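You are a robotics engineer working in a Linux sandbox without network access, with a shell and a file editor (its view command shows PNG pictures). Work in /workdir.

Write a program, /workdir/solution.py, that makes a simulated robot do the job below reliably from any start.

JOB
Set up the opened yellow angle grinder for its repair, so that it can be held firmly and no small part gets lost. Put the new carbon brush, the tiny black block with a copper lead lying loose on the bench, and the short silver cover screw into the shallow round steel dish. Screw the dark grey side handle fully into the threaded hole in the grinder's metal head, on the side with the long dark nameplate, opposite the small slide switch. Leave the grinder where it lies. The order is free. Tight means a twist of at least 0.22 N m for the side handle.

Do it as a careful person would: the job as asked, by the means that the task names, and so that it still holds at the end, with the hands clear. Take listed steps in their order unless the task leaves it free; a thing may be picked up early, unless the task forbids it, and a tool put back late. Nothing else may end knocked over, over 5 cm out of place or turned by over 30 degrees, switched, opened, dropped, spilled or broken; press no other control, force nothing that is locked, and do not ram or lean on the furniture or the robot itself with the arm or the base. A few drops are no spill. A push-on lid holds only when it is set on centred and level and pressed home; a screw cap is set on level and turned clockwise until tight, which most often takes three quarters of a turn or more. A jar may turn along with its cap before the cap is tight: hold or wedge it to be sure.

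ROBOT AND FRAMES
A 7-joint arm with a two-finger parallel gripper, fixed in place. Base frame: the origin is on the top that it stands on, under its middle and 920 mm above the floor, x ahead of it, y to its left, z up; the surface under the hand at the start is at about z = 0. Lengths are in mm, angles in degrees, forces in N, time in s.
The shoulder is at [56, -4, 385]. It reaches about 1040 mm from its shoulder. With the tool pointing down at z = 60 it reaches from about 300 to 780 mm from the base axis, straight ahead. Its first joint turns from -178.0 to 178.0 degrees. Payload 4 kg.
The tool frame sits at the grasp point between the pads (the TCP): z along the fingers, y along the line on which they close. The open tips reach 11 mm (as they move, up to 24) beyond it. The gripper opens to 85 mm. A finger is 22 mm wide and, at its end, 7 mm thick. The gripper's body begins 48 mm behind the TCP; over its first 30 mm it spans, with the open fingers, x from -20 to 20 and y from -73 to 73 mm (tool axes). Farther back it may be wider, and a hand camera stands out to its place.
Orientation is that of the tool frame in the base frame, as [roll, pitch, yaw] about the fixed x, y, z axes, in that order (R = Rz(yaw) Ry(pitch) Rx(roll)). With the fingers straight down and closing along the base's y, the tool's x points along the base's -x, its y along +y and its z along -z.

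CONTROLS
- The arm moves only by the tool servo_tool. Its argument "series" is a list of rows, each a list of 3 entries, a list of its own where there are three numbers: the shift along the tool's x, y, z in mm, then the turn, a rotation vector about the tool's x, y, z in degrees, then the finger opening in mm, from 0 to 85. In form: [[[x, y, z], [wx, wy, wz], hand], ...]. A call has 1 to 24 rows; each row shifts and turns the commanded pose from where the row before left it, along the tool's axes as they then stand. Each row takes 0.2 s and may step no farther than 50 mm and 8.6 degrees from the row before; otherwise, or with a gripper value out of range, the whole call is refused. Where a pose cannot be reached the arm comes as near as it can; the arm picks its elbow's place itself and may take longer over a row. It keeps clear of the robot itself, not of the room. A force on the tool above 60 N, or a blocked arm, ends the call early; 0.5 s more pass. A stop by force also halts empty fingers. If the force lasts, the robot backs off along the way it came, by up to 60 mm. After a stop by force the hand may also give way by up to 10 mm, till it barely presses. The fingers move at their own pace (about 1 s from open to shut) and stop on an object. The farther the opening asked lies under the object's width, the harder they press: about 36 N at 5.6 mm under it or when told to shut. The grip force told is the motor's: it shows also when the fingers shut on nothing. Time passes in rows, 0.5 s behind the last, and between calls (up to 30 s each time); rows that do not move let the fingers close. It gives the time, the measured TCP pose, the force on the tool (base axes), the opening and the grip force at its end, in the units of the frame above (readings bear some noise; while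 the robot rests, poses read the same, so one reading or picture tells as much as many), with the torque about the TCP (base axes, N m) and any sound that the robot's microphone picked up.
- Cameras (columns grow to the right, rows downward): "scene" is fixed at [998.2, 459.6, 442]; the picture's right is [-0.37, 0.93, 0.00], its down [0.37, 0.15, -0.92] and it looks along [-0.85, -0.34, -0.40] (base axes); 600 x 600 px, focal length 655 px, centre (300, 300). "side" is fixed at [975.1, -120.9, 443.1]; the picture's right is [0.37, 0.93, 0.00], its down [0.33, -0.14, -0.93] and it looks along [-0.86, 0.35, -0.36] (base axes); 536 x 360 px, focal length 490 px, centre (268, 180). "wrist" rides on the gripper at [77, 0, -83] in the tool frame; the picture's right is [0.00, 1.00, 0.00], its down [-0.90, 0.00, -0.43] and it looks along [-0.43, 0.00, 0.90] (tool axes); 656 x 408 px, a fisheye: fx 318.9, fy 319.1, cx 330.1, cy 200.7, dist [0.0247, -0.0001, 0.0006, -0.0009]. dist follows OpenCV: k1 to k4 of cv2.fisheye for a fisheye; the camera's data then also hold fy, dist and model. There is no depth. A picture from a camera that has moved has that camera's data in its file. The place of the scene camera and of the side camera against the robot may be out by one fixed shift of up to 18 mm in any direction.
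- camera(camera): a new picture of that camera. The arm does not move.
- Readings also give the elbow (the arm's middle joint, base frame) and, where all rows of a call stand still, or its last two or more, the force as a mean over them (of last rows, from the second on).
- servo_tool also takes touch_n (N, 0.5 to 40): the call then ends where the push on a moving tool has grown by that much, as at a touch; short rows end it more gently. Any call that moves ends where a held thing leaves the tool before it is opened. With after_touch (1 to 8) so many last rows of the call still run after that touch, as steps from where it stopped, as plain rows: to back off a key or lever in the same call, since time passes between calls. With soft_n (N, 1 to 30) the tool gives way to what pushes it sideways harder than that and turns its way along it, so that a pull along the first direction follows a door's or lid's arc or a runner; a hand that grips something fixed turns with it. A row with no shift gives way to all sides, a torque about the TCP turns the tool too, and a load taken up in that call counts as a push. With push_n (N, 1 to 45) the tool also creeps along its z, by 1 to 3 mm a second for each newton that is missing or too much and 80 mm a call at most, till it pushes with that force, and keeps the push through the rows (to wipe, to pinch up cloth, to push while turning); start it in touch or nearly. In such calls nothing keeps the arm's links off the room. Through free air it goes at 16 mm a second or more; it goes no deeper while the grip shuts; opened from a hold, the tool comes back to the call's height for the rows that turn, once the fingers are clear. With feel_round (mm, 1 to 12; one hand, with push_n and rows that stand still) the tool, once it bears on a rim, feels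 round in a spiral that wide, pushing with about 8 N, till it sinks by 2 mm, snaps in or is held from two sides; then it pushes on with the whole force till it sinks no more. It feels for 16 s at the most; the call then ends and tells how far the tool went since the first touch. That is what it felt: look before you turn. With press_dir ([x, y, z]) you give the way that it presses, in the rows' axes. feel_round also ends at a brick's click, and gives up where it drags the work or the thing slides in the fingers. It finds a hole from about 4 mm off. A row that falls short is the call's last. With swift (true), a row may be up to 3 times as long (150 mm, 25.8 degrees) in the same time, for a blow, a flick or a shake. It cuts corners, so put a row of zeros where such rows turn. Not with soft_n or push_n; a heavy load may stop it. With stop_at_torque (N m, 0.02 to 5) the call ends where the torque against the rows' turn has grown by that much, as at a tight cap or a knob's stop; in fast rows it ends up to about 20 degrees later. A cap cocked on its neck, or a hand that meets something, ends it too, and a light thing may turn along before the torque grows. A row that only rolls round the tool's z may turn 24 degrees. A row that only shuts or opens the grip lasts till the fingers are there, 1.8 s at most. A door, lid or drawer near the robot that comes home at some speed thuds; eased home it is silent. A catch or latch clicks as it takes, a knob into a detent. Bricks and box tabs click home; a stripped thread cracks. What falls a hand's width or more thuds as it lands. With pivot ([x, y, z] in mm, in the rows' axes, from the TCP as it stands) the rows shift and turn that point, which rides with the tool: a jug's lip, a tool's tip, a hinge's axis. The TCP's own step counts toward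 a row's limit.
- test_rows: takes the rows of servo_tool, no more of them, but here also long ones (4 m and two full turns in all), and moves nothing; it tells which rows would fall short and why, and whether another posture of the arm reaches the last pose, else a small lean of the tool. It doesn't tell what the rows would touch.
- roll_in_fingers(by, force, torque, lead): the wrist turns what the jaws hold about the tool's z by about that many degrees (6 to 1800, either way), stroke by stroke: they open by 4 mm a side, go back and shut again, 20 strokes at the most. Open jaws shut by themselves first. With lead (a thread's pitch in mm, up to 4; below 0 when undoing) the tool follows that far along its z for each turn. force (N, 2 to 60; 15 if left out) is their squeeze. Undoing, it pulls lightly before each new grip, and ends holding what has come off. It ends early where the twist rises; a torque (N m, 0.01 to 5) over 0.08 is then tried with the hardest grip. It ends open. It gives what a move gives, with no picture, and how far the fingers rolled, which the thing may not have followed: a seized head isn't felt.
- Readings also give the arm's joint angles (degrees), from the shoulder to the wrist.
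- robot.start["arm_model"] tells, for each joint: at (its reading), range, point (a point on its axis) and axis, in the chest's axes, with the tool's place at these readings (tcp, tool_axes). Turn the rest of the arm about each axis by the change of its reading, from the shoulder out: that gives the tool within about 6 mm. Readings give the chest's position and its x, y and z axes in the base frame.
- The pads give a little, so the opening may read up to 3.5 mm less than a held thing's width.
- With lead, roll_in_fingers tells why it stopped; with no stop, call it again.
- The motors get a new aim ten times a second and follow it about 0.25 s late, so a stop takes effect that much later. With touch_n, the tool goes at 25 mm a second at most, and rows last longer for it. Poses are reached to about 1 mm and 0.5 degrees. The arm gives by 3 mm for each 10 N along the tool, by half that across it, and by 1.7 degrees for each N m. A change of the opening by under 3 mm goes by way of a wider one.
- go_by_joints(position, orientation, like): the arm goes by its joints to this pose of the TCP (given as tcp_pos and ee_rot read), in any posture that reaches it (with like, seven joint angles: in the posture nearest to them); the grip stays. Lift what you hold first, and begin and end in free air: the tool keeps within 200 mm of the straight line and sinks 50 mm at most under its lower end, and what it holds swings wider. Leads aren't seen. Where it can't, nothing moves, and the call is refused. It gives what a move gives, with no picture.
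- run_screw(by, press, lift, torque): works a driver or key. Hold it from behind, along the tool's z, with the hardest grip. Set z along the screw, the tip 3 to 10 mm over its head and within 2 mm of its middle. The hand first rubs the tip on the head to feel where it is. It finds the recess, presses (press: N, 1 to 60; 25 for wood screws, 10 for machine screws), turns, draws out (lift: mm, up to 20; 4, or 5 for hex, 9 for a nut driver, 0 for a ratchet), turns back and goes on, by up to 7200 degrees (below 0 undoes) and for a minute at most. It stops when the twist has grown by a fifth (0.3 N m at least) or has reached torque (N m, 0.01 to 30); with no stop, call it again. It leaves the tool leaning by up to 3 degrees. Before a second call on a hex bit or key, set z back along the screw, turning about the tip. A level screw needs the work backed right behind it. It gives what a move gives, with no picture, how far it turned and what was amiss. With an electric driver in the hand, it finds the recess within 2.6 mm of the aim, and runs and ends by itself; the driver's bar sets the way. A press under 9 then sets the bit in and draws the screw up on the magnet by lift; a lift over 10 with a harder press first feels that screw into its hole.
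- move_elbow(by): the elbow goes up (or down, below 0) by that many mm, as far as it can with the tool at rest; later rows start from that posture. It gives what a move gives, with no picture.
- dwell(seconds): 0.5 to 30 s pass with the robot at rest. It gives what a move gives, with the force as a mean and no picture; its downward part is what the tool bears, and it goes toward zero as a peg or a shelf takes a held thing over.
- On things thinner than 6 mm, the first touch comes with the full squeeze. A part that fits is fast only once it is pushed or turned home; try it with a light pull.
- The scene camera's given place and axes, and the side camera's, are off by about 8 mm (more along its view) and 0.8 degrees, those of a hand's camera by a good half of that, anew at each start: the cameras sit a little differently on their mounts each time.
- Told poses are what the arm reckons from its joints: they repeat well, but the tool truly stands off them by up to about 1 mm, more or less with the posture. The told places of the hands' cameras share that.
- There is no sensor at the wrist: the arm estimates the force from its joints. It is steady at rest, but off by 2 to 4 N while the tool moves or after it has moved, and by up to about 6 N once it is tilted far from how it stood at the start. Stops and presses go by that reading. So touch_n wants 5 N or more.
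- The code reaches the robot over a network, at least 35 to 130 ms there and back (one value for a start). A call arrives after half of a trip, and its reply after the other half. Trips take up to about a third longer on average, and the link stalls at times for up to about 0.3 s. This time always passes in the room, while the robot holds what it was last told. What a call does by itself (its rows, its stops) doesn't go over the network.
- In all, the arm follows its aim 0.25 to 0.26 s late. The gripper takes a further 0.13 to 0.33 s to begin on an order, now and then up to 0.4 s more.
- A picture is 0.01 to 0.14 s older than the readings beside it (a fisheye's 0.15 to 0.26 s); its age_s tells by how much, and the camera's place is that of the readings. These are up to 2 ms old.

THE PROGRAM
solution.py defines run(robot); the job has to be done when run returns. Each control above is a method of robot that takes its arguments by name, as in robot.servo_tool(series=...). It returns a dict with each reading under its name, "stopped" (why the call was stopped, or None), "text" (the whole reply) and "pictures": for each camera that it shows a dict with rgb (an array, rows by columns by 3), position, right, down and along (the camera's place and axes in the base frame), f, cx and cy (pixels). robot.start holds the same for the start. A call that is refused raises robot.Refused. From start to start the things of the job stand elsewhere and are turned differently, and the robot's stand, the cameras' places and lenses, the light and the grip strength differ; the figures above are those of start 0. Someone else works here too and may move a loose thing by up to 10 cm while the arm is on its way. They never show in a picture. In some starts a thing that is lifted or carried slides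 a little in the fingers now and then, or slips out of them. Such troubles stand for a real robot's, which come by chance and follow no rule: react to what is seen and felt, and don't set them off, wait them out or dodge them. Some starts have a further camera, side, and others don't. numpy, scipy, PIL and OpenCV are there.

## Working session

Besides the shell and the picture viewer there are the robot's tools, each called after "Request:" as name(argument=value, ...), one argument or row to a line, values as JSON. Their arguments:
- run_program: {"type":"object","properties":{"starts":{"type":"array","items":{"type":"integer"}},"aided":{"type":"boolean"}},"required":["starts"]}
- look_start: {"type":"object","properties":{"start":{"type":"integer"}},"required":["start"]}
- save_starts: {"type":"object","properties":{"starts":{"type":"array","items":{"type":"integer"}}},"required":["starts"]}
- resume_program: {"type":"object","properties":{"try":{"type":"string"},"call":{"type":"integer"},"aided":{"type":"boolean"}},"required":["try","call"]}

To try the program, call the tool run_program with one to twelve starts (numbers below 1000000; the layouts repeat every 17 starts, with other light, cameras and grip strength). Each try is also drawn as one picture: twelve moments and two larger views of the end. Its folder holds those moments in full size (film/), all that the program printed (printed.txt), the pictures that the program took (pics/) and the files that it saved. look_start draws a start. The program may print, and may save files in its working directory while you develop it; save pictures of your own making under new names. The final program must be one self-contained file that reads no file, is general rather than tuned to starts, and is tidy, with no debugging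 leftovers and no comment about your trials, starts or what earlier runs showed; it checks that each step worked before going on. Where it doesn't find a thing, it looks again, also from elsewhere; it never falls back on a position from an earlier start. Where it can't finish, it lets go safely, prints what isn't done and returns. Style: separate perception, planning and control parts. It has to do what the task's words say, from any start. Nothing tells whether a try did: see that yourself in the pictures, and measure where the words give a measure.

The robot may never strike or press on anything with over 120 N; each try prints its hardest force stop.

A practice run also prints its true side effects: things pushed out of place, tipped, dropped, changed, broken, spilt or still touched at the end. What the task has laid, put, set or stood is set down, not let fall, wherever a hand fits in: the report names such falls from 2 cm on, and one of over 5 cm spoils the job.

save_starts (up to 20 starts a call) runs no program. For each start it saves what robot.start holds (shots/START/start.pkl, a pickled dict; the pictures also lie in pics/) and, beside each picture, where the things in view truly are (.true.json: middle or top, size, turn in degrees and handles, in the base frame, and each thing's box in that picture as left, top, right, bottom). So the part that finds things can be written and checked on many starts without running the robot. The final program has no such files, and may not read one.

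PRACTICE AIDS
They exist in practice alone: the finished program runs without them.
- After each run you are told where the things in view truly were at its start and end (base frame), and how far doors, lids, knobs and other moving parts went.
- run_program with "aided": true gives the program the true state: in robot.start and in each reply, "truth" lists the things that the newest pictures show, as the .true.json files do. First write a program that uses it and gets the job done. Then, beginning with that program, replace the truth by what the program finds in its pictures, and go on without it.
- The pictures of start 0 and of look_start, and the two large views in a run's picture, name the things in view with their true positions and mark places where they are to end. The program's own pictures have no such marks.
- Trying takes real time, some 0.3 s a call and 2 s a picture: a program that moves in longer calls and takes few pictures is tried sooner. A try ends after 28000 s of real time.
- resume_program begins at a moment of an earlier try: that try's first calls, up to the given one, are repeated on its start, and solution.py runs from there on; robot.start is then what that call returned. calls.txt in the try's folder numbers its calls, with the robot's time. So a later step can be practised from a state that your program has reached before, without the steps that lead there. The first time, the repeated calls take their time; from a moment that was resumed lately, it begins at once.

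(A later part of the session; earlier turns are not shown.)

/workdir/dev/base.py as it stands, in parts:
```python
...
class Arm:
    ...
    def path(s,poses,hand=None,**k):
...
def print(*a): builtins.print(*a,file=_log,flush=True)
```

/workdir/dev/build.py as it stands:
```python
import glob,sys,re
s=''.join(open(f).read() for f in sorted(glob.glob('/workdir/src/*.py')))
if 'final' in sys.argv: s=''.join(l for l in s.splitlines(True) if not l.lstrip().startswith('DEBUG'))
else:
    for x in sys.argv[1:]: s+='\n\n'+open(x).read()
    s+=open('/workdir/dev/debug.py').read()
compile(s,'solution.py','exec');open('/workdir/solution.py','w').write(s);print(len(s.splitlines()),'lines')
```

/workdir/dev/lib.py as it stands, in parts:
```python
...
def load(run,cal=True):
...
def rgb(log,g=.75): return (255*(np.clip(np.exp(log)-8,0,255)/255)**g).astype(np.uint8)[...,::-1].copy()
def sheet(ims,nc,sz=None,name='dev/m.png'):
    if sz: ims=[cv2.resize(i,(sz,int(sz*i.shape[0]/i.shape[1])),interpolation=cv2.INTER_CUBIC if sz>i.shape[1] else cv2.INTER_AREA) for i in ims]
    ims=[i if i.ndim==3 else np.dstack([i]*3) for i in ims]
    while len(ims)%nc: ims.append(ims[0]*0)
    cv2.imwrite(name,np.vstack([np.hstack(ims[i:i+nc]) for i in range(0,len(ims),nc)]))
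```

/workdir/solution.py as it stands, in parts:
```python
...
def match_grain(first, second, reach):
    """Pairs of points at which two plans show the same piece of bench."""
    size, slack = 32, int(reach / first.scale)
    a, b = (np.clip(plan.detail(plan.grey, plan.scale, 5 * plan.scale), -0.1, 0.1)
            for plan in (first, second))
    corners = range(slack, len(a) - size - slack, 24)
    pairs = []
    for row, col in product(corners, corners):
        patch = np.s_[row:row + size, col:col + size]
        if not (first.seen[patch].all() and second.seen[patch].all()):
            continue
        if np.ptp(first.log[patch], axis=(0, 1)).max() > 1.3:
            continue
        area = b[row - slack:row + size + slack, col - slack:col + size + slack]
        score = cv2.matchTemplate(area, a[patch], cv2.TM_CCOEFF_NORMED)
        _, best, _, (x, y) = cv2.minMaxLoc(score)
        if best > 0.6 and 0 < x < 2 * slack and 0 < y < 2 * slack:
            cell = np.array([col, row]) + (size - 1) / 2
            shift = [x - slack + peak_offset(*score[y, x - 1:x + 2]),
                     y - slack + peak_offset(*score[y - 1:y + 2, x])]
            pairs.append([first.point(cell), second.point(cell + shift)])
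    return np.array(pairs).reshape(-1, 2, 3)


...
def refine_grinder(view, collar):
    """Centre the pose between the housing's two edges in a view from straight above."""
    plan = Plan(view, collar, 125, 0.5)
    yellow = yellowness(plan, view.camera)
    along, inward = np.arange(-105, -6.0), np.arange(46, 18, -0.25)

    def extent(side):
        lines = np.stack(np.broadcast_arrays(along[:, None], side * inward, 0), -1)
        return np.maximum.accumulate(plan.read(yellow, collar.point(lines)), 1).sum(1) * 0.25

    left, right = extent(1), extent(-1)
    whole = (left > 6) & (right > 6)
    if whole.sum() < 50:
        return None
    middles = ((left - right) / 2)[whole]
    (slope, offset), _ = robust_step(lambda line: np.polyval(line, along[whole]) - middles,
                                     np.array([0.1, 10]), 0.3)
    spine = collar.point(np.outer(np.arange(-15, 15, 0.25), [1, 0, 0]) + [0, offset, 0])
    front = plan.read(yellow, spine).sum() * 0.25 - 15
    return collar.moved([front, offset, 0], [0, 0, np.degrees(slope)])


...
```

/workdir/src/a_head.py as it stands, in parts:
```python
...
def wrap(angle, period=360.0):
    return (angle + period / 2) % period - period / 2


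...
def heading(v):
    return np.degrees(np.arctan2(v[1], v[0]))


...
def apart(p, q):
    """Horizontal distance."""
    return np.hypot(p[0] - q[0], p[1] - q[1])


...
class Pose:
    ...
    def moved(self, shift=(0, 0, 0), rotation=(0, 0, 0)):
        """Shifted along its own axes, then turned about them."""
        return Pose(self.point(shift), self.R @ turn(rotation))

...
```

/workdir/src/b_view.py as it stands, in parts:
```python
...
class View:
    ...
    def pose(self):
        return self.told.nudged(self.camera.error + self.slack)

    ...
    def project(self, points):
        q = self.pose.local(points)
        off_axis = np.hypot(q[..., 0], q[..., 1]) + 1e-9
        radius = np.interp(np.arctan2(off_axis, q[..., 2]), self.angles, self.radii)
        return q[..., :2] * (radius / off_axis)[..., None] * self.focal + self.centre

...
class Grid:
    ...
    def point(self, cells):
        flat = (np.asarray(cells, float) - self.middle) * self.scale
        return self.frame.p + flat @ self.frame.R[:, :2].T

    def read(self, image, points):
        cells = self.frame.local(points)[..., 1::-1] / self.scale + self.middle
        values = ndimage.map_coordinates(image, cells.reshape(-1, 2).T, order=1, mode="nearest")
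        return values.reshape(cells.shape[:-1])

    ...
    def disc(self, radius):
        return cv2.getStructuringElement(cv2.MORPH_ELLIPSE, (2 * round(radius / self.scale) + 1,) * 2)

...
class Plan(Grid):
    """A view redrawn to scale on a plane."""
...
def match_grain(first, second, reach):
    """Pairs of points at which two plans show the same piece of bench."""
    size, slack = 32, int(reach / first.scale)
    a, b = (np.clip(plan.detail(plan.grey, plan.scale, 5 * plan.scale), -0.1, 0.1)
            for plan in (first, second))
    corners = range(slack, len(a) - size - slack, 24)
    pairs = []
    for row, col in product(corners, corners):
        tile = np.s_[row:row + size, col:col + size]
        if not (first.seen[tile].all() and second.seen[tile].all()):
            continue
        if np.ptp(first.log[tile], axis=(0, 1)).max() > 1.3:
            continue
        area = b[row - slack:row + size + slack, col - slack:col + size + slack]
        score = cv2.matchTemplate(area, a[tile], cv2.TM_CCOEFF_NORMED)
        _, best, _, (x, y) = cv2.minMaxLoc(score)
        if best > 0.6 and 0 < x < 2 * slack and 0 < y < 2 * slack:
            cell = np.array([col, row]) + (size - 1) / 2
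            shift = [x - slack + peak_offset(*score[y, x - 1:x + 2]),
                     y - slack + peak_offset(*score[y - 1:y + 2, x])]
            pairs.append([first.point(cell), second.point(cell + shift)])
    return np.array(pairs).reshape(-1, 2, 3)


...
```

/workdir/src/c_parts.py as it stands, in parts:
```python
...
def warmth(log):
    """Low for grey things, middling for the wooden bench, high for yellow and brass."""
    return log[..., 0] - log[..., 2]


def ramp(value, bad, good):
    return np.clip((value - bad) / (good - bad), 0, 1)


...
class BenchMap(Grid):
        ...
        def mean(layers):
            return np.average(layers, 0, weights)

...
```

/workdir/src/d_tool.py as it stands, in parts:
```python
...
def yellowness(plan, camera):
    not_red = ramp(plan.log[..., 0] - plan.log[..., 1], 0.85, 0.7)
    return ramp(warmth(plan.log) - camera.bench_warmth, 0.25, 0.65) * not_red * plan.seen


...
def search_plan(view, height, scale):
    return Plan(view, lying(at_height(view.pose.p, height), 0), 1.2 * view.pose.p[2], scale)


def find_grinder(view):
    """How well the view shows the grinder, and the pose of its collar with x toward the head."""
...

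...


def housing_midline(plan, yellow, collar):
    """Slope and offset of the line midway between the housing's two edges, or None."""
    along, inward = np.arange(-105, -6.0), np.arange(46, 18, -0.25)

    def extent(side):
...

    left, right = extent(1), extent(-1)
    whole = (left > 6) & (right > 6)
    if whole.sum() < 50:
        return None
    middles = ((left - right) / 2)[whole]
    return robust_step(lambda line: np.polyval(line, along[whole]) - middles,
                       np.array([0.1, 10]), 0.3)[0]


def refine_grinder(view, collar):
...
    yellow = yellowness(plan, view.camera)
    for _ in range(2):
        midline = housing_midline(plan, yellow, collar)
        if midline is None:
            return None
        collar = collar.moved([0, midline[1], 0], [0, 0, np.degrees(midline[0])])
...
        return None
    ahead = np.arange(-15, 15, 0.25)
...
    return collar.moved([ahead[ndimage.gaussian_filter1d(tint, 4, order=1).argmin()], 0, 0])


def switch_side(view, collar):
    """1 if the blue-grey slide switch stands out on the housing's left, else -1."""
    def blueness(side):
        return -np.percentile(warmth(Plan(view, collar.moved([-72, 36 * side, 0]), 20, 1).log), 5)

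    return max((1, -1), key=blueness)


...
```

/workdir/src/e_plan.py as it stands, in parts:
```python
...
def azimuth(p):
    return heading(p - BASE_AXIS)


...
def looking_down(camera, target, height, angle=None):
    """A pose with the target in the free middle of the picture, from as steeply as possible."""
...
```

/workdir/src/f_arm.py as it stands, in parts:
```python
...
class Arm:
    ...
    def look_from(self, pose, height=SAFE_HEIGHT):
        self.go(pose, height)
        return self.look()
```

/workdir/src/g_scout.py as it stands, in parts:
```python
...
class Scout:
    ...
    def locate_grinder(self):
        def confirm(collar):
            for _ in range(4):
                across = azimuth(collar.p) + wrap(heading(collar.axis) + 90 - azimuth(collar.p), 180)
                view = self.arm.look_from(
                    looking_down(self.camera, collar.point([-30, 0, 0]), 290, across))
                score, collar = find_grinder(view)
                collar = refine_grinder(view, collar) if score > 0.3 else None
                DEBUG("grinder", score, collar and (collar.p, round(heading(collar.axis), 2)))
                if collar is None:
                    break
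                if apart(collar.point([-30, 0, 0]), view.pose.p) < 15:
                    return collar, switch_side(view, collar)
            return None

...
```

View /workdir/dev/m.png

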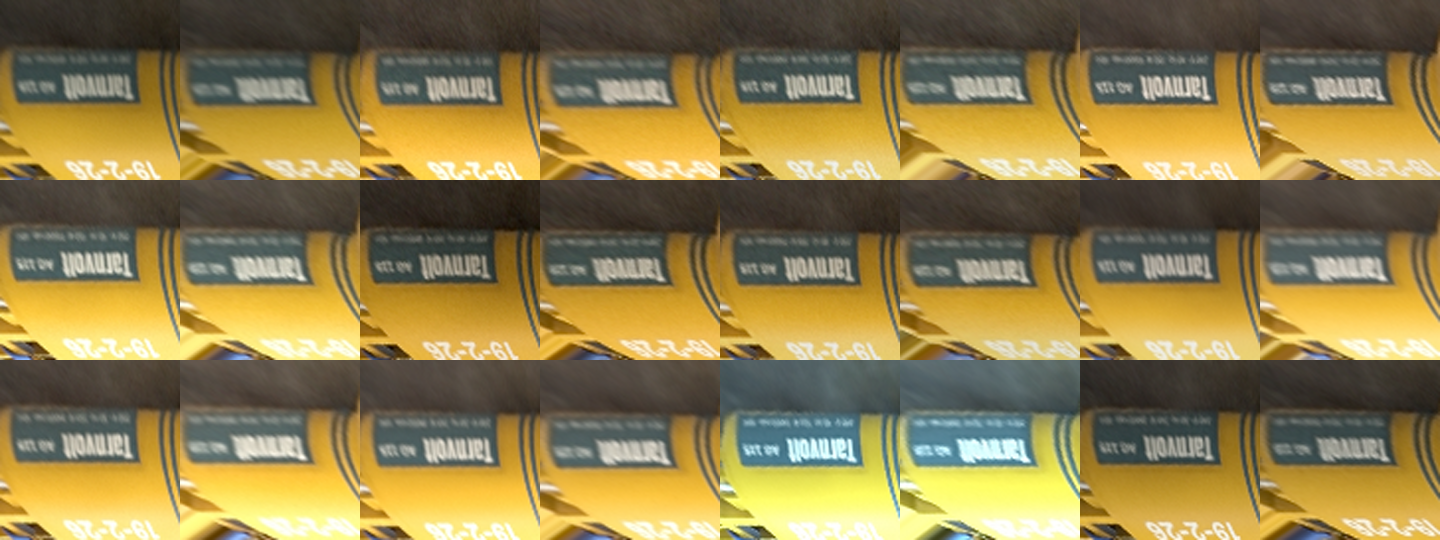

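```bash
cd /workdir && python3 - <<'EOF'
def sub(p,a,b):
    s=open(p).read(); assert s.count(a)==1,(p,a,s.count(a)); open(p,'w').write(s.replace(a,b))
sub('src/d_tool.py','''def refine_grinder(view, collar):
    """The collar's exact pose in a view from straight above, or None."""''','''def refine_grinder(view, collar):
    """The collar's exact pose in a view from straight above; None if it isn't the housing."""''')
sub('src/d_tool.py','''    ahead = np.arange(-15, 15, 0.25)
    spine = np.stack(np.broadcast_arrays(ahead[:, None], np.arange(-10, 11), 0), -1)
    tint = plan.read(warmth(plan.log), collar.point(spine)).mean(1)
''','''    tail = plan.read(yellow, patch(collar, np.arange(-172, -145), np.arange(-20, 21)))
    DEBUG("tail", tail.mean())
    if tail.mean() < 0.2:
        return None
    ahead = np.arange(-15, 15, 0.25)
    tint = plan.read(warmth(plan.log), patch(collar, ahead, np.arange(-10, 11))).mean(1)
''')
sub('src/d_tool.py','''    plan = Plan(view, collar, 125, 0.5)
''','''    plan = Plan(view, collar.moved([-80, 0, 0]), 105, 0.5)
''')
sub('src/d_tool.py','''        lines = np.stack(np.broadcast_arrays(along[:, None], side * inward, 0), -1)
        return np.maximum.accumulate(plan.read(yellow, collar.point(lines)), 1).sum(1) * 0.25
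''','''        lines = plan.read(yellow, patch(collar, along, side * inward))
        return np.maximum.accumulate(lines, 1).sum(1) * 0.25
''')
sub('src/d_tool.py','''def housing_midline(''','''def patch(pose, xs, ys):
    """Points by x and y of that pose."""
    return pose.point(np.stack(np.broadcast_arrays(xs[:, None], ys, 0), -1))


def housing_midline(''')
sub('src/g_scout.py','if score > 0.38 else None','if score > 0.3 else None')
s=open('src/b_view.py').read()
s=s.replace('patch = np.s_','tile = np.s_').replace('[patch]','[tile]')
open('src/b_view.py','w').write(s)
EOF
grep -n "patch\b" src/*.py | cut -c1-110
cat > dev/t_grind4.py <<'EOF'
exec(open('dev/lib.py').read())
L=[]
def DEBUG(*a):
    if a and a[0]=='tail': L.append(round(float(a[1]),2))
ims=[]
for run in sorted(glob.glob('runs/01[3-6]_start*')):
    if not os.path.exists(run+'/shots.pkl'): continue
    S,cam=load(run);L.clear()
    k=next((i for i,s in enumerate(S) if s['tag']=='locate_hole'),None)
    v=S[k-1]['v'] if k else S[-2]['v']
    s0,c=find_grinder(v);c=refine_grinder(v,c)
    if run.endswith(('13','31')):
        plan=search_plan(v,50,3);y=cv2.medianBlur(np.float32(yellowness(plan, cam)), 3)
        metal = (ramp(warmth(plan.log) - cam.bench_warmth, 0, -0.1)* ramp(plan.grey - np.percentile(plan.grey[plan.seen], 15), 0.3, 0.6))
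        ims+=[rgb(plan.log),np.uint8(255*y),np.uint8(255*cv2.morphologyEx(y, cv2.MORPH_CLOSE, plan.disc(24))),np.uint8(255*metal)]
    v=S[9]['v'] if k else S[-1]['v']
    px=v.project(c.point(list(product((-200,20),(-50,50),(-50,40)))))
    cv2.fillConvexPoly(v.clear,cv2.convexHull(px.astype(np.int32)),0)
    sc,cv=find_grinder(v)
    print(run[5:],round(s0,2),'cover',round(sc,2),refine_grinder(v,cv) is not None,L,end=' | ')
sheet(ims,4,380)
EOF
rm -f dev/m.png; python3 dev/t_grind4.py
```

```text
src/d_tool.py:55:def patch(pose, xs, ys):
src/d_tool.py:65:        lines = plan.read(yellow, patch(collar, along, side * inward))
src/d_tool.py:86:    tail = plan.read(yellow, patch(collar, np.arange(-172, -145), np.arange(-20, 21)))
src/d_tool.py:91:    tint = plan.read(warmth(plan.log), patch(collar, ahead, np.arange(-10, 11))).mean(1)
src/d_tool.py:104:    """The length of the dark patch on that flank of the housing."""
013_start1 0.75 cover 0.38 False [0.61, 0.07] | 013_start14 0.76 cover 0.15 False [0.59] | 013_start3 0.75 cover 0.37 False [0.57, 0.09] | 014_start10 0.74 cover 0.17 False [0.57] | 014_start2 0.73 cover 0.39 False [0.6, 0.06] | 014_start5 0.73 cover 0.33 False [0.61, 0.05] | 014_start6 0.76 cover 0.39 False [0.56, 0.07] | 014_start7 0.75 cover 0.38 False [0.55, 0.09] | 014_start9 0.74 cover 0.38 False [0.55, 0.08] | 015_start11 0.74 cover 0.37 False [0.58, 0.1] | 015_start13 0.59 cover 0.36 False [0.57, 0.08] | 015_start15 0.74 cover 0.11 False [0.62] | 015_start16 0.76 cover 0.19 False [0.61] | 015_start5 0.73 cover 0.33 False [0.6, 0.05] | 016_start20 0.75 cover 0.37 False [0.63, 0.04] | 016_start21 0.77 cover 0.17 False [0.6] | 016_start22 0.76 cover 0.17 False [0.56] | 016_start23 0.73 cover 0.39 False [0.58, 0.08] | 016_start24 0.75 cover 0.15 False [0.58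] | 016_start25 0.8 cover 0.38 False [0.55, 0.06] | 016_start31 0.77 cover 0.39 False [0.57, 0.06] | 016_start33 0.74 cover 0.18 False [0.59] | 
```

View /workdir/dev/m.png

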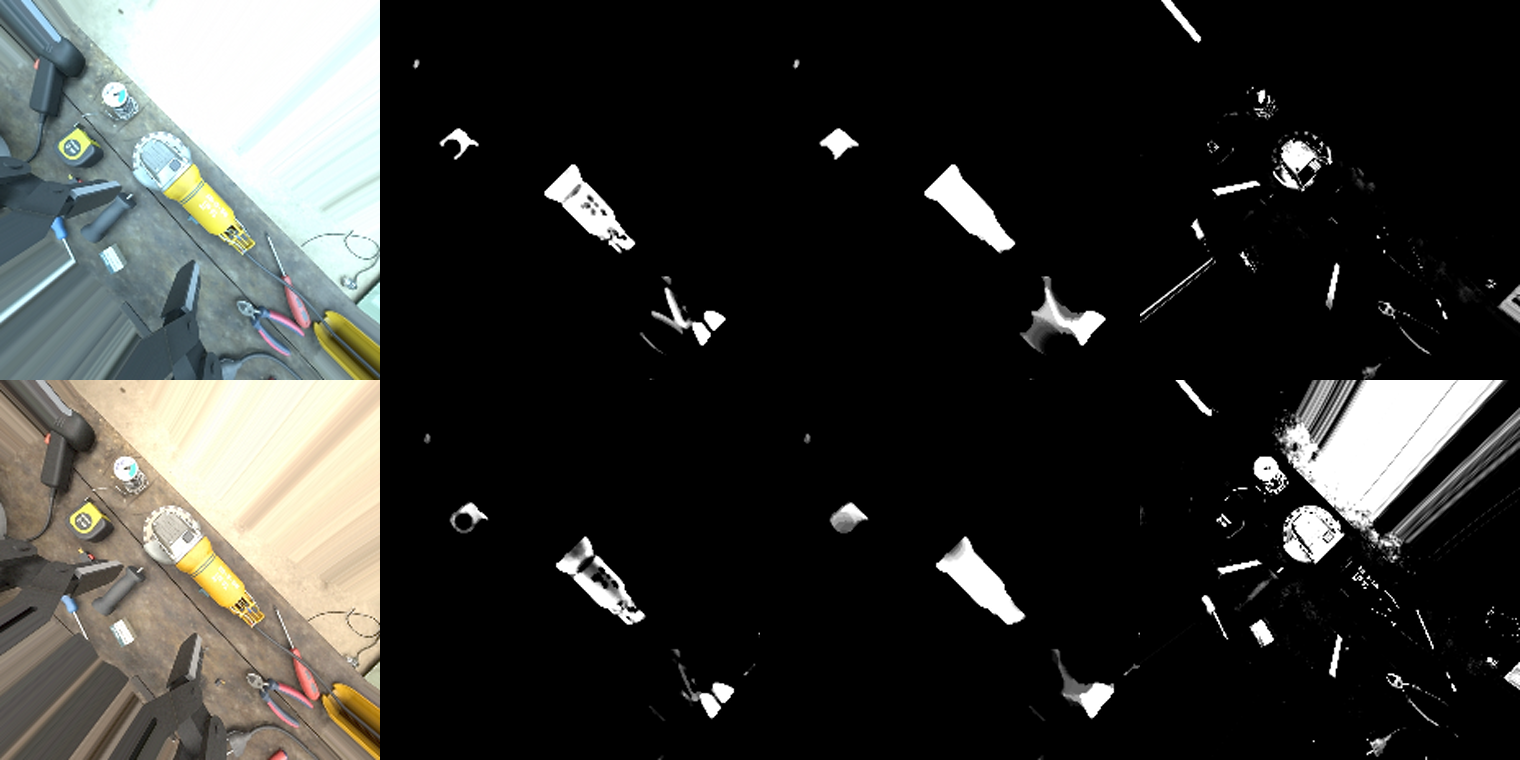

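```bash
cd /workdir && cat > dev/ed.py <<'EOF'
def sub(p,a,b):
    s=open(p).read(); assert s.count(a)==1,(p,a,s.count(a)); open(p,'w').write(s.replace(a,b))
def between(p,a,b,new):
    s=open(p).read(); i=s.index(a); j=s.index(b,i); open(p,'w').write(s[:i]+new+s[j:])
EOF
python3 - <<'EOF'
exec(open('dev/ed.py').read())
sub('src/d_tool.py','tail.mean() < 0.2:','tail.mean() < 0.28:')
sub('src/d_tool.py','    DEBUG("tail", tail.mean())\n','')
between('src/g_scout.py','                across = azimuth(collar.p)','            return None\n\n        self.collar','''                outward = azimuth(collar.p)
                across = outward + wrap(heading(collar.axis) + 90 - outward, 180)
                view = self.arm.look_from(
                    looking_down(self.camera, collar.point([-30, 0, 0]), 290, across))
                score, rough = find_grinder(view)
                if score < 0.3:
                    break
                exact = refine_grinder(view, rough)
                collar = exact or rough
                DEBUG("grinder", score, exact is not None, collar.p, heading(collar.axis))
                if exact and apart(exact.point([-30, 0, 0]), view.pose.p) < 15:
                    return exact, switch_side(view, exact)
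''')
EOF
python3 dev/build.py && cat dev/summ.py
```

```text
1555 lines
import sys,glob,re,numpy as np
def nums(l): return [float(x) for x in re.findall(r'-?\d+\.?\d*',l.split('] ',1)[1])]
for r in sorted(sum([glob.glob(f'runs/{a}*') for a in sys.argv[1:]],[])):
    try: L=open(r+'/log.txt').read().splitlines()
    except OSError: continue
    def g(k): return [nums(l) for l in L if re.match(r'\[[^\]]*\] '+k,l)]
    def parts(k):
        v=sorted([(round(x[3]*x[4],2),int(x[0]),int(x[1])) for x in g(k+r' \[')],reverse=True);return [v[0][0]]+v[1:2] if v else v
    print(r[5:],'cal',[x[7] for x in g('calib')],'br',*parts('carbon brush'),'sc',*parts('cover screw'),'dish',min([x[0] for x in g('dish')],default=0),min([x[0] for x in g('overdish')],default=0),
      'shp',[x[2::3][:3] for x in g('sharp')][-1:],'h',min([x[0] for x in g('handle')],default=0),[x[0] for x in g('hover')],'hole',[x[-1] for x in g('hole')],'held',[(x[0],round(x[-1])) for x in g('held')],'pull',[x[-1] for x in g('pull')],
      'tight',[(int(x[0]),round(float(np.mean(x[8:13])),2),x[-1]) for x in g('tight')],L[-1][:12])
    for l in L:
        if re.search('FAIL|>>|Error',l) or 'TRUTH' in l and not re.search(r'grinder|side handle \[5.*, 5\d\.0\]|, 17\.0\]',l): print('      ',l[:170])
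```

Request:
run_program(
  starts=[25,31,101,102,103,104,105,106],
)

```text
start 25: the program ran to its end; ended at 481 s after 303 calls; force stops 0; side effects: none; picture: runs/017_start25/film.png
truly, at the start (base frame, mm): new carbon brush middle [544.0, 309.0, 3.0], turned 45.0 degrees; steel parts dish middle [180.0, 363.0, 21.0], turned -95.0 degrees; cover screw middle [513.0, 237.0, 3.0], turned 45.0 degrees; side handle thread middle [475.0, -21.0, 58.0], turned 45.0 degrees; pin spanner middle [406.0, 361.0, 5.0], turned 51.0 degrees; brush box flap middle [336.0, 194.0, 16.0], turned to -0.0 degrees (shut 0.0, open 130.0); carbon brush box middle [336.0, 194.0, 8.0], turned 59.0 degrees; side handle middle [340.0, 98.0, 21.0], turned 45.0 degrees; flat screwdriver middle [230.0, 148.0, 10.0], turned -115.0 degrees; grinder plug middle [579.0, 423.0, 14.0], turned 65.0 degrees; grinder switch middle [505.0, 102.0, 43.0], slid to -0.0 (shut 0.0, open 12.0); spare switch middle [258.0, 39.0, 7.0], turned 55.0 degrees; upper brush spring middle [571.0, 123.0, 53.0], turned to 0.0 degrees (shut 0.0, open 80.0); spare switch rocker middle [267.0, 32.0, 7.0], turned to -10.0 degrees (shut -10.0, open 10.0); worn carbon brush middle [577.0, 126.0, 45.0], turned 45.0 degrees; spindle lock button middle [476.0, 9.0, 82.0], slid to -0.0 (shut 0.0, open 4.0)
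truly, at the end (base frame, mm): new carbon brush middle [165.0, 383.0, 17.0], turned 112.0 degrees; steel parts dish middle [180.0, 363.0, 21.0], turned -95.0 degrees; cover screw middle [203.0, 365.0, 17.0], turned 158.0 degrees; brush box flap middle [336.0, 194.0, 16.0], turned to -0.0 degrees (shut 0.0, open 130.0); carbon brush box middle [336.0, 194.0, 8.0], turned 59.0 degrees; pin spanner middle [406.0, 361.0, 5.0], turned 51.0 degrees; flat screwdriver middle [230.0, 148.0, 10.0], turned -115.0 degrees; spare switch middle [258.0, 39.0, 7.0], turned 55.0 degrees; spare switch rocker middle [267.0, 32.0, 7.0], turned to -10.0 degrees (shut -10.0, open 10.0); grinder switch middle [505.0, 103.0, 44.0], slid to -0.0 (shut 0.0, open 12.0); tape measure middle [271.0, -33.0, 17.0], turned 48.0 degrees; grinder plug middle [579.0, 423.0, 14.0], turned 65.0 degrees; spindle lock button middle [478.0, 9.0, 82.0], slid to -0.0 (shut 0.0, open 4.0); angle grinder middle [521.0, 71.0, 39.0], turned 136.0 degrees; upper brush spring middle [571.0, 125.0, 53.0], turned to 0.0 degrees (shut 0.0, open 80.0); disc guard middle [454.0, 15.0, 20.0], turned to -0.0 degrees (shut -40.0, open 40.0)
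truly, parts that move: brush box flap turns from 0 (shut) to 130 (open) degrees: -0 at the start, -0 to -0 on the way, -0 at the end; grinder switch slides from 0 (shut) to 12 (open) mm: -0 at the start, -0 to -0 on the way, -0 at the end; upper brush spring turns from 0 (shut) to 80 (open) degrees: 0 at the start, 0 to 0 on the way, 0 at the end; spare switch rocker turns from -10 (shut) to 10 (open) degrees: -10 at the start, -10 to -10 on the way, -10 at the end; spindle lock button slides from 0 (shut) to 4 (open) mm: -0 at the start, -0 to -0 on the way, -0 at the end; disc guard turns from -40 (shut) to 40 (open) degrees: -0 at the start, -0 to -0 on the way, -0 at the end; guard clamp lever turns from 0 (shut) to 70 (open) degrees: -0 at the start, -0 to -0 on the way, -0 at the end; tape lock slider slides from 0 (shut) to 6 (open) mm: 0 at the start, 0 to 0 on the way, 0 at the end
Done: putting the carbon brush into the dish.
Done: putting the cover screw into the dish.
Done: screwing in the side handle.

start 31: the program ran to its end; ended at 480 s after 301 calls; force stops 0; side effects: none; picture: runs/017_start31/film.png
truly, at the start (base frame, mm): new carbon brush middle [579.0, 344.0, 3.0], turned 45.0 degrees; steel parts dish middle [331.0, 502.0, 21.0], turned 174.0 degrees; cover screw middle [548.0, 272.0, 3.0], turned 45.0 degrees; side handle thread middle [511.0, 14.0, 58.0], turned 45.0 degrees; spindle lock button middle [512.0, 45.0, 82.0], slid to -0.0 (shut 0.0, open 4.0); grinder switch middle [540.0, 138.0, 43.0], slid to -0.0 (shut 0.0, open 12.0); brush box flap middle [371.0, 230.0, 16.0], turned to -0.0 degrees (shut 0.0, open 130.0); side handle middle [376.0, 133.0, 21.0], turned 45.0 degrees; angle grinder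 middle [556.0, 105.0, 39.0], turned 135.0 degrees; carbon brush box middle [371.0, 230.0, 8.0], turned 59.0 degrees; disc guard middle [489.0, 50.0, 20.0], turned to -0.0 degrees (shut -40.0, open 40.0); worn grinding disc middle [476.0, 23.0, 18.0], turned 45.0 degrees; guard clamp lever middle [474.0, -8.0, 35.0], turned to -0.0 degrees (shut 0.0, open 70.0); pin spanner middle [441.0, 397.0, 5.0], turned 51.0 degrees; spare switch rocker middle [302.0, 68.0, 7.0], turned to -10.0 degrees (shut -10.0, open 10.0); spare switch middle [293.0, 74.0, 7.0], turned 55.0 degrees
truly, at the end (base frame, mm): new carbon brush middle [317.0, 523.0, 17.0], turned 126.0 degrees; steel parts dish middle [331.0, 502.0, 21.0], turned 174.0 degrees; cover screw middle [352.0, 500.0, 17.0], turned 147.0 degrees; pin spanner middle [441.0, 397.0, 5.0], turned 51.0 degrees; brush box flap middle [371.0, 230.0, 16.0], turned to -0.0 degrees (shut 0.0, open 130.0); carbon brush box middle [371.0, 230.0, 8.0], turned 59.0 degrees; grinder plug middle [614.0, 459.0, 14.0], turned 65.0 degrees; flat screwdriver middle [266.0, 183.0, 10.0], turned -115.0 degrees; grinder switch middle [542.0, 137.0, 44.0], slid to -0.0 (shut 0.0, open 12.0); combination pliers handle middle [681.0, 543.0, 9.0], turned to 0.0 degrees (shut 0.0, open 32.0); diagonal pliers middle [693.0, 373.0, 9.0], turned 36.0 degrees; upper brush spring middle [608.0, 157.0, 53.0], turned to 0.0 degrees (shut 0.0, open 80.0); spare switch middle [293.0, 74.0, 7.0], turned 55.0 degrees; spare switch rocker middle [302.0, 68.0, 7.0], turned to -10.0 degrees (shut -10.0, open 10.0); combination pliers middle [690.0, 574.0, 9.0], turned -47.0 degrees; diagonal pliers handle middle [721.0, 359.0, 9.0], turned to 0.0 degrees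 (shut 0.0, open 32.0)
truly, parts that move: spindle lock button slides from 0 (shut) to 4 (open) mm: -0 at the start, -0 to -0 on the way, -0 at the end; grinder switch slides from 0 (shut) to 12 (open) mm: -0 at the start, -0 to -0 on the way, -0 at the end; brush box flap turns from 0 (shut) to 130 (open) degrees: -0 at the start, -0 to -0 on the way, -0 at the end; disc guard turns from -40 (shut) to 40 (open) degrees: -0 at the start, -0 to -0 on the way, 0 at the end; guard clamp lever turns from 0 (shut) to 70 (open) degrees: -0 at the start, -0 to -0 on the way, -0 at the end; spare switch rocker turns from -10 (shut) to 10 (open) degrees: -10 at the start, -10 to -10 on the way, -10 at the end; tape hook slides from 0 (shut) to 48 (open) mm: -0 at the start, -0 to -0 on the way, -0 at the end; tape lock slider slides from 0 (shut) to 6 (open) mm: 0 at the start, 0 to 0 on the way, 0 at the end
Done: putting the carbon brush into the dish.
Done: putting the cover screw into the dish.
Done: screwing in the side handle.

start 101: the program ran to its end; ended at 490 s after 304 calls; force stops 0; side effects: none; picture: runs/017_start101/film.png
truly, at the start (base frame, mm): new carbon brush middle [580.0, 344.0, 3.0], turned 45.0 degrees; steel parts dish middle [116.0, 294.0, 21.0], turned 31.0 degrees; cover screw middle [548.0, 272.0, 3.0], turned 45.0 degrees; side handle thread middle [511.0, 14.0, 58.0], turned 45.0 degrees; spindle lock button middle [512.0, 44.0, 82.0], slid to -0.0 (shut 0.0, open 4.0); guard clamp lever middle [474.0, -8.0, 35.0], turned to -0.0 degrees (shut 0.0, open 70.0); angle grinder middle [556.0, 105.0, 39.0], turned 135.0 degrees; worn grinding disc middle [476.0, 23.0, 18.0], turned 45.0 degrees; disc guard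 middle [489.0, 50.0, 20.0], turned to -0.0 degrees (shut -40.0, open 40.0); grinder switch middle [540.0, 138.0, 43.0], slid to -0.0 (shut 0.0, open 12.0); upper brush spring middle [606.0, 158.0, 53.0], turned to 0.0 degrees (shut 0.0, open 80.0); solder spool middle [389.0, -94.0, 18.0], turned 45.0 degrees; worn carbon brush middle [612.0, 162.0, 45.0], turned 45.0 degrees; tape lock slider middle [330.0, -25.0, 18.0], slid to 0.0 (shut 0.0, open 6.0); tape hook middle [317.0, -32.0, 17.0], slid to -0.0 (shut 0.0, open 48.0); side handle middle [376.0, 133.0, 21.0], turned 45.0 degrees
truly, at the end (base frame, mm): new carbon brush middle [98.0, 308.0, 17.0], turned 162.0 degrees; steel parts dish middle [116.0, 294.0, 21.0], turned 31.0 degrees; cover screw middle [139.0, 300.0, 17.0], turned 162.0 degrees; side handle thread middle [513.0, 13.0, 58.0], turned 46.0 degrees; flat screwdriver middle [266.0, 183.0, 10.0], turned -115.0 degrees; brush box flap middle [371.0, 230.0, 16.0], turned to -0.0 degrees (shut 0.0, open 130.0); carbon brush box middle [371.0, 230.0, 8.0], turned 59.0 degrees; spare switch middle [293.0, 74.0, 7.0], turned 55.0 degrees; spare switch rocker middle [302.0, 68.0, 7.0], turned to -10.0 degrees (shut -10.0, open 10.0); tape measure middle [307.0, 3.0, 17.0], turned 48.0 degrees; pin spanner middle [441.0, 397.0, 5.0], turned 51.0 degrees; tape lock slider middle [330.0, -25.0, 18.0], slid to 0.0 (shut 0.0, open 6.0); tape hook middle [317.0, -32.0, 17.0], slid to -0.0 (shut 0.0, open 48.0); grinder switch middle [540.0, 138.0, 44.0], slid to -0.0 (shut 0.0, open 12.0)
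truly, parts that move: spindle lock button slides from 0 (shut) to 4 (open) mm: -0 at the start, -0 to -0 on the way, -0 at the end; guard clamp lever turns from 0 (shut) to 70 (open) degrees: -0 at the start, -0 to -0 on the way, -0 at the end; disc guard turns from -40 (shut) to 40 (open) degrees: -0 at the start, -0 to -0 on the way, 0 at the end; grinder switch slides from 0 (shut) to 12 (open) mm: -0 at the start, -0 to -0 on the way, -0 at the end; upper brush spring turns from 0 (shut) to 80 (open) degrees: 0 at the start, 0 to 0 on the way, 0 at the end; tape lock slider slides from 0 (shut) to 6 (open) mm: 0 at the start, 0 to 0 on the way, 0 at the end; tape hook slides from 0 (shut) to 48 (open) mm: -0 at the start, -0 to -0 on the way, -0 at the end; vice jaw slides from 0 (shut) to 80 (open) mm: 0 at the start, 0 to 0 on the way, 0 at the end
Done: putting the carbon brush into the dish.
Done: putting the cover screw into the dish.
Done: screwing in the side handle.

start 102: the program ran to its end; ended at 566 s after 338 calls; force stops 0; side effects: none; picture: runs/017_start102/film.png
truly, at the start (base frame, mm): new carbon brush middle [544.0, 309.0, 3.0], turned 45.0 degrees; steel parts dish middle [159.0, 340.0, 21.0], turned -157.0 degrees; cover screw middle [513.0, 237.0, 3.0], turned 45.0 degrees; side handle thread middle [475.0, -21.0, 58.0], turned 45.0 degrees; spindle lock button middle [476.0, 9.0, 82.0], slid to -0.0 (shut 0.0, open 4.0); guard clamp lever middle [439.0, -44.0, 35.0], turned to -0.0 degrees (shut 0.0, open 70.0); solder spool middle [353.0, -129.0, 18.0], turned 45.0 degrees; worn grinding disc middle [440.0, -13.0, 18.0], turned 45.0 degrees; angle grinder middle [521.0, 70.0, 39.0], turned 135.0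 degrees; disc guard middle [454.0, 15.0, 20.0], turned to -0.0 degrees (shut -40.0, open 40.0); grinder switch middle [505.0, 102.0, 43.0], slid to -0.0 (shut 0.0, open 12.0); tape lock slider middle [294.0, -60.0, 18.0], slid to 0.0 (shut 0.0, open 6.0); tape hook middle [282.0, -67.0, 17.0], slid to -0.0 (shut 0.0, open 48.0); tape measure middle [271.0, -33.0, 17.0], turned 48.0 degrees
truly, at the end (base frame, mm): new carbon brush middle [142.0, 357.0, 17.0], turned 157.0 degrees; steel parts dish middle [159.0, 340.0, 21.0], turned -157.0 degrees; side handle thread middle [478.0, -22.0, 58.0], turned 47.0 degrees; brush box flap middle [336.0, 194.0, 16.0], turned to -0.0 degrees (shut 0.0, open 130.0); carbon brush box middle [336.0, 194.0, 8.0], turned 59.0 degrees; flat screwdriver middle [230.0, 148.0, 10.0], turned -115.0 degrees; pin spanner middle [406.0, 361.0, 5.0], turned 51.0 degrees; spare switch middle [258.0, 39.0, 7.0], turned 55.0 degrees; tape measure middle [271.0, -33.0, 17.0], turned 48.0 degrees; grinder switch middle [505.0, 103.0, 44.0], slid to -0.0 (shut 0.0, open 12.0); tape lock slider middle [294.0, -60.0, 18.0], slid to 0.0 (shut 0.0, open 6.0); spindle lock button middle [479.0, 9.0, 82.0], slid to -0.0 (shut 0.0, open 4.0); tape hook middle [282.0, -67.0, 17.0], slid to -0.0 (shut 0.0, open 48.0); angle grinder middle [521.0, 70.0, 39.0], turned 137.0 degrees
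truly, parts that move: spindle lock button slides from 0 (shut) to 4 (open) mm: -0 at the start, -0 to -0 on the way, -0 at the end; guard clamp lever turns from 0 (shut) to 70 (open) degrees: -0 at the start, -0 to -0 on the way, -0 at the end; disc guard turns from -40 (shut) to 40 (open) degrees: -0 at the start, -0 to -0 on the way, -0 at the end; grinder switch slides from 0 (shut) to 12 (open) mm: -0 at the start, -0 to -0 on the way, -0 at the end; tape lock slider slides from 0 (shut) to 6 (open) mm: 0 at the start, 0 to 0 on the way, 0 at the end; tape hook slides from 0 (shut) to 48 (open) mm: -0 at the start, -0 to -0 on the way, -0 at the end; soldering gun trigger slides from 0 (shut) to 6 (open) mm: -0 at the start, -0 to -0 on the way, -0 at the end; vice jaw slides from 0 (shut) to 80 (open) mm: 0 at the start, 0 to 0 on the way, 0 at the end
Done: putting the carbon brush into the dish.
Done: putting the cover screw into the dish.
Done: screwing in the side handle.

start 103: the program ran to its end; ended at 508 s after 302 calls; force stops 0; side effects: none; picture: runs/017_start103/film.png
truly, at the start (base frame, mm): new carbon brush middle [544.0, 309.0, 3.0], turned 45.0 degrees; steel parts dish middle [192.0, 375.0, 21.0], turned -161.0 degrees; cover screw middle [513.0, 237.0, 3.0], turned 45.0 degrees; side handle thread middle [475.0, -21.0, 58.0], turned 45.0 degrees; pin spanner middle [406.0, 361.0, 5.0], turned 51.0 degrees; brush box flap middle [336.0, 194.0, 16.0], turned to -0.0 degrees (shut 0.0, open 130.0); carbon brush box middle [336.0, 194.0, 8.0], turned 59.0 degrees; grinder plug middle [579.0, 423.0, 14.0], turned 65.0 degrees; side handle middle [340.0, 98.0, 21.0], turned 45.0 degrees; combination pliers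 handle middle [646.0, 508.0, 9.0], turned to 0.0 degrees (shut 0.0, open 32.0)
truly, at the end (base frame, mm): new carbon brush middle [177.0, 393.0, 17.0], turned 158.0 degrees; steel parts dish middle [192.0, 375.0, 21.0], turned -161.0 degrees; cover screw middle [217.0, 374.0, 17.0], turned 161.0 degrees; brush box flap middle [336.0, 194.0, 16.0], turned to -0.0 degrees (shut 0.0, open 130.0); carbon brush box middle [336.0, 194.0, 8.0], turned 59.0 degrees; pin spanner middle [406.0, 361.0, 5.0], turned 51.0 degrees; flat screwdriver middle [230.0, 148.0, 10.0], turned -115.0 degrees; spare switch middle [258.0, 39.0, 7.0], turned 55.0 degrees; spare switch rocker middle [267.0, 32.0, 7.0], turned to -10.0 degrees (shut -10.0, open 10.0); grinder switch middle [505.0, 103.0, 44.0], slid to -0.0 (shut 0.0, open 12.0); grinder plug middle [579.0, 423.0, 14.0], turned 65.0 degrees; tape measure middle [271.0, -33.0, 17.0], turned 48.0 degrees; spindle lock button middle [478.0, 9.0, 82.0], slid to -0.0 (shut 0.0, open 4.0); angle grinder middle [521.0, 70.0, 39.0], turned 136.0 degrees; upper brush spring middle [571.0, 124.0, 53.0], turned to 0.0 degrees (shut 0.0, open 80.0)
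truly, parts that move: brush box flap turns from 0 (shut) to 130 (open) degrees: -0 at the start, -0 to -0 on the way, -0 at the end; combination pliers handle turns from 0 (shut) to 32 (open) degrees: 0 at the start, 0 to 0 on the way, 0 at the end; grinder switch slides from 0 (shut) to 12 (open) mm: -0 at the start, -0 to -0 on the way, -0 at the end; spindle lock button slides from 0 (shut) to 4 (open) mm: -0 at the start, -0 to -0 on the way, -0 at the end; upper brush spring turns from 0 (shut) to 80 (open) degrees: 0 at the start, 0 to 0 on the way, 0 at the end; disc guard turns from -40 (shut) to 40 (open) degrees: -0 at the start, -0 to -0 on the way, -0 at the end; guard clamp lever turns from 0 (shut) to 70 (open) degrees: -0 at the start, -0 to -0 on the way, -0 at the end; spare switch rocker turns from -10 (shut) to 10 (open) degrees: -10 at the start, -10 to -10 on the way, -10 at the end
Done: putting the carbon brush into the dish.
Done: putting the cover screw into the dish.
Done: screwing in the side handle.

start 104: the program ran to its end; ended at 481 s after 304 calls; force stops 0; side effects: none; picture: runs/017_start104/film.png
truly, at the start (base frame, mm): new carbon brush middle [544.0, 309.0, 3.0], turned 45.0 degrees; steel parts dish middle [175.0, 352.0, 21.0], turned -3.0 degrees; cover screw middle [513.0, 237.0, 3.0], turned 45.0 degrees; side handle thread middle [475.0, -21.0, 58.0], turned 45.0 degrees; spindle lock button middle [476.0, 9.0, 82.0], slid to -0.0 (shut 0.0, open 4.0); upper brush spring middle [571.0, 123.0, 53.0], turned to 0.0 degrees (shut 0.0, open 80.0); grinder switch middle [505.0, 102.0, 43.0], slid to -0.0 (shut 0.0, open 12.0); worn carbon brush middle [577.0, 126.0, 45.0], turned 45.0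 degrees; angle grinder middle [521.0, 70.0, 39.0], turned 135.0 degrees; disc guard middle [454.0, 15.0, 20.0], turned to -0.0 degrees (shut -40.0, open 40.0); brush box flap middle [336.0, 194.0, 16.0], turned to -0.0 degrees (shut 0.0, open 130.0); side handle middle [340.0, 98.0, 21.0], turned 45.0 degrees; carbon brush box middle [336.0, 194.0, 8.0], turned 59.0 degrees; worn grinding disc middle [440.0, -13.0, 18.0], turned 45.0 degrees; guard clamp lever middle [439.0, -44.0, 35.0], turned to -0.0 degrees (shut 0.0, open 70.0); pin spanner middle [406.0, 361.0, 5.0], turned 51.0 degrees
truly, at the end (base frame, mm): new carbon brush middle [161.0, 368.0, 17.0], turned 158.0 degrees; steel parts dish middle [175.0, 352.0, 21.0], turned -3.0 degrees; cover screw middle [200.0, 355.0, 17.0], turned 167.0 degrees; brush box flap middle [336.0, 194.0, 16.0], turned to -0.0 degrees (shut 0.0, open 130.0); carbon brush box middle [336.0, 194.0, 8.0], turned 59.0 degrees; flat screwdriver middle [230.0, 147.0, 10.0], turned -115.0 degrees; pin spanner middle [406.0, 361.0, 5.0], turned 51.0 degrees; spare switch middle [258.0, 39.0, 7.0], turned 55.0 degrees; spare switch rocker middle [267.0, 32.0, 7.0], turned to -10.0 degrees (shut -10.0, open 10.0); grinder switch middle [506.0, 102.0, 44.0], slid to -0.0 (shut 0.0, open 12.0); tape measure middle [271.0, -33.0, 17.0], turned 48.0 degrees; spindle lock button middle [478.0, 8.0, 82.0], slid to -0.0 (shut 0.0, open 4.0); angle grinder middle [522.0, 69.0, 39.0], turned 136.0 degrees; tape lock slider middle [294.0, -60.0, 18.0], slid to 0.0 (shut 0.0, open 6.0); disc guard middle [454.0, 15.0, 20.0], turned to -0.0 degrees (shut -40.0, open 40.0)
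truly, parts that move: spindle lock button slides from 0 (shut) to 4 (open) mm: -0 at the start, -0 to -0 on the way, -0 at the end; upper brush spring turns from 0 (shut) to 80 (open) degrees: 0 at the start, 0 to 0 on the way, 0 at the end; grinder switch slides from 0 (shut) to 12 (open) mm: -0 at the start, -0 to -0 on the way, -0 at the end; disc guard turns from -40 (shut) to 40 (open) degrees: -0 at the start, -0 to -0 on the way, -0 at the end; brush box flap turns from 0 (shut) to 130 (open) degrees: -0 at the start, -0 to -0 on the way, -0 at the end; guard clamp lever turns from 0 (shut) to 70 (open) degrees: -0 at the start, -0 to -0 on the way, -0 at the end; spare switch rocker turns from -10 (shut) to 10 (open) degrees: -10 at the start, -10 to -10 on the way, -10 at the end; tape lock slider slides from 0 (shut) to 6 (open) mm: 0 at the start, 0 to 0 on the way, 0 at the end
Done: putting the carbon brush into the dish.
Done: putting the cover screw into the dish.
Done: screwing in the side handle.

start 105: the program ran to its end; ended at 511 s after 321 calls; force stops 0; side effects: none; picture: runs/017_start105/film.png
truly, at the start (base frame, mm): new carbon brush middle [544.0, 309.0, 3.0], turned 45.0 degrees; steel parts dish middle [126.0, 283.0, 21.0], turned 26.0 degrees; cover screw middle [513.0, 237.0, 3.0], turned 45.0 degrees; side handle thread middle [475.0, -21.0, 58.0], turned 45.0 degrees; grinder switch middle [505.0, 102.0, 43.0], slid to -0.0 (shut 0.0, open 12.0); upper brush spring middle [571.0, 123.0, 53.0], turned to 0.0 degrees (shut 0.0, open 80.0); spindle lock button middle [476.0, 9.0, 82.0], slid to -0.0 (shut 0.0, open 4.0); worn carbon brush middle [577.0, 126.0, 45.0], turned 45.0 degrees; brush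 box flap middle [336.0, 194.0, 16.0], turned to -0.0 degrees (shut 0.0, open 130.0); angle grinder middle [521.0, 70.0, 39.0], turned 135.0 degrees; carbon brush box middle [336.0, 194.0, 8.0], turned 59.0 degrees; side handle middle [340.0, 98.0, 21.0], turned 45.0 degrees; pin spanner middle [406.0, 361.0, 5.0], turned 51.0 degrees; disc guard middle [454.0, 15.0, 20.0], turned to -0.0 degrees (shut -40.0, open 40.0); worn grinding disc middle [440.0, -13.0, 18.0], turned 45.0 degrees; grinder plug middle [579.0, 423.0, 14.0], turned 65.0 degrees
truly, at the end (base frame, mm): new carbon brush middle [108.0, 299.0, 17.0], turned 164.0 degrees; steel parts dish middle [126.0, 283.0, 21.0], turned 26.0 degrees; cover screw middle [152.0, 285.0, 17.0], turned 175.0 degrees; side handle thread middle [477.0, -22.0, 58.0], turned 46.0 degrees; brush box flap middle [336.0, 194.0, 16.0], turned to -0.0 degrees (shut 0.0, open 130.0); flat screwdriver middle [230.0, 147.0, 10.0], turned -115.0 degrees; carbon brush box middle [336.0, 194.0, 8.0], turned 59.0 degrees; spare switch middle [258.0, 39.0, 7.0], turned 55.0 degrees; spare switch rocker middle [267.0, 32.0, 7.0], turned to -10.0 degrees (shut -10.0, open 10.0); pin spanner middle [406.0, 361.0, 5.0], turned 51.0 degrees; tape measure middle [271.0, -33.0, 17.0], turned 48.0 degrees; tape lock slider middle [294.0, -60.0, 18.0], slid to 0.0 (shut 0.0, open 6.0); tape hook middle [282.0, -67.0, 17.0], slid to -0.0 (shut 0.0, open 48.0); grinder switch middle [504.0, 103.0, 44.0], slid to -0.0 (shut 0.0, open 12.0); spindle lock button middle [478.0, 9.0, 82.0], slid to -0.0 (shut 0.0, open 4.0); disc guard middle [454.0, 15.0, 20.0], turned to -0.0 degrees (shut -40.0, open 40.0)
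truly, parts that move: grinder switch slides from 0 (shut) to 12 (open) mm: -0 at the start, -0 to -0 on the way, -0 at the end; upper brush spring turns from 0 (shut) to 80 (open) degrees: 0 at the start, 0 to 0 on the way, 0 at the end; spindle lock button slides from 0 (shut) to 4 (open) mm: -0 at the start, -0 to -0 on the way, -0 at the end; brush box flap turns from 0 (shut) to 130 (open) degrees: -0 at the start, -0 to -0 on the way, -0 at the end; disc guard turns from -40 (shut) to 40 (open) degrees: -0 at the start, -0 to -0 on the way, -0 at the end; guard clamp lever turns from 0 (shut) to 70 (open) degrees: -0 at the start, -0 to -0 on the way, -0 at the end; spare switch rocker turns from -10 (shut) to 10 (open) degrees: -10 at the start, -10 to -10 on the way, -10 at the end; tape lock slider slides from 0 (shut) to 6 (open) mm: 0 at the start, 0 to 0 on the way, 0 at the end
Done: putting the carbon brush into the dish.
Done: putting the cover screw into the dish.
Done: screwing in the side handle.

start 106: the program ran to its end; ended at 590 s after 348 calls; force stops 0; side effects: none; picture: runs/017_start106/film.png
truly, at the start (base frame, mm): new carbon brush middle [544.0, 309.0, 3.0], turned 45.0 degrees; steel parts dish middle [268.0, 442.0, 21.0], turned 51.0 degrees; cover screw middle [513.0, 237.0, 3.0], turned 45.0 degrees; side handle thread middle [475.0, -21.0, 58.0], turned 45.0 degrees; pin spanner middle [406.0, 361.0, 5.0], turned 51.0 degrees; brush box flap middle [336.0, 194.0, 16.0], turned to -0.0 degrees (shut 0.0, open 130.0); carbon brush box middle [336.0, 194.0, 8.0], turned 59.0 degrees; flat screwdriver middle [230.0, 147.0, 10.0], turned -115.0 degrees
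truly, at the end (base frame, mm): new carbon brush middle [256.0, 462.0, 17.0], turned -28.0 degrees; steel parts dish middle [268.0, 442.0, 21.0], turned 51.0 degrees; side handle thread middle [478.0, -22.0, 58.0], turned 46.0 degrees; pin spanner middle [406.0, 361.0, 5.0], turned 51.0 degrees; brush box flap middle [336.0, 194.0, 16.0], turned to -0.0 degrees (shut 0.0, open 130.0); carbon brush box middle [336.0, 194.0, 8.0], turned 59.0 degrees; grinder plug middle [579.0, 423.0, 14.0], turned 65.0 degrees; flat screwdriver middle [230.0, 147.0, 10.0], turned -115.0 degrees; grinder switch middle [505.0, 102.0, 44.0], slid to -0.0 (shut 0.0, open 12.0); spare switch middle [258.0, 39.0, 7.0], turned 55.0 degrees; spare switch rocker middle [267.0, 32.0, 7.0], turned to -10.0 degrees (shut -10.0, open 10.0); upper brush spring middle [572.0, 124.0, 53.0], turned to 0.0 degrees (shut 0.0, open 80.0); worn carbon brush middle [577.0, 127.0, 45.0], turned 46.0 degrees; diagonal pliers middle [658.0, 338.0, 9.0], turned 35.0 degrees; angle grinder middle [522.0, 70.0, 39.0], turned 136.0 degrees; combination pliers handle middle [646.0, 508.0, 9.0], turned to 0.0 degrees (shut 0.0, open 32.0)
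truly, parts that move: brush box flap turns from 0 (shut) to 130 (open) degrees: -0 at the start, -0 to -0 on the way, -0 at the end; grinder switch slides from 0 (shut) to 12 (open) mm: -0 at the start, -0 to -0 on the way, -0 at the end; spindle lock button slides from 0 (shut) to 4 (open) mm: -0 at the start, -0 to -0 on the way, -0 at the end; upper brush spring turns from 0 (shut) to 80 (open) degrees: 0 at the start, 0 to 0 on the way, 0 at the end; disc guard turns from -40 (shut) to 40 (open) degrees: -0 at the start, -0 to -0 on the way, -0 at the end; guard clamp lever turns from 0 (shut) to 70 (open) degrees: -0 at the start, -0 to -0 on the way, -0 at the end; spare switch rocker turns from -10 (shut) to 10 (open) degrees: -10 at the start, -10 to -10 on the way, -10 at the end; tape lock slider slides from 0 (shut) to 6 (open) mm: 0 at the start, 0 to 0 on the way, 0 at the end
Done: putting the carbon brush into the dish.
Done: putting the cover screw into the dish.
Done: screwing in the side handle.
```

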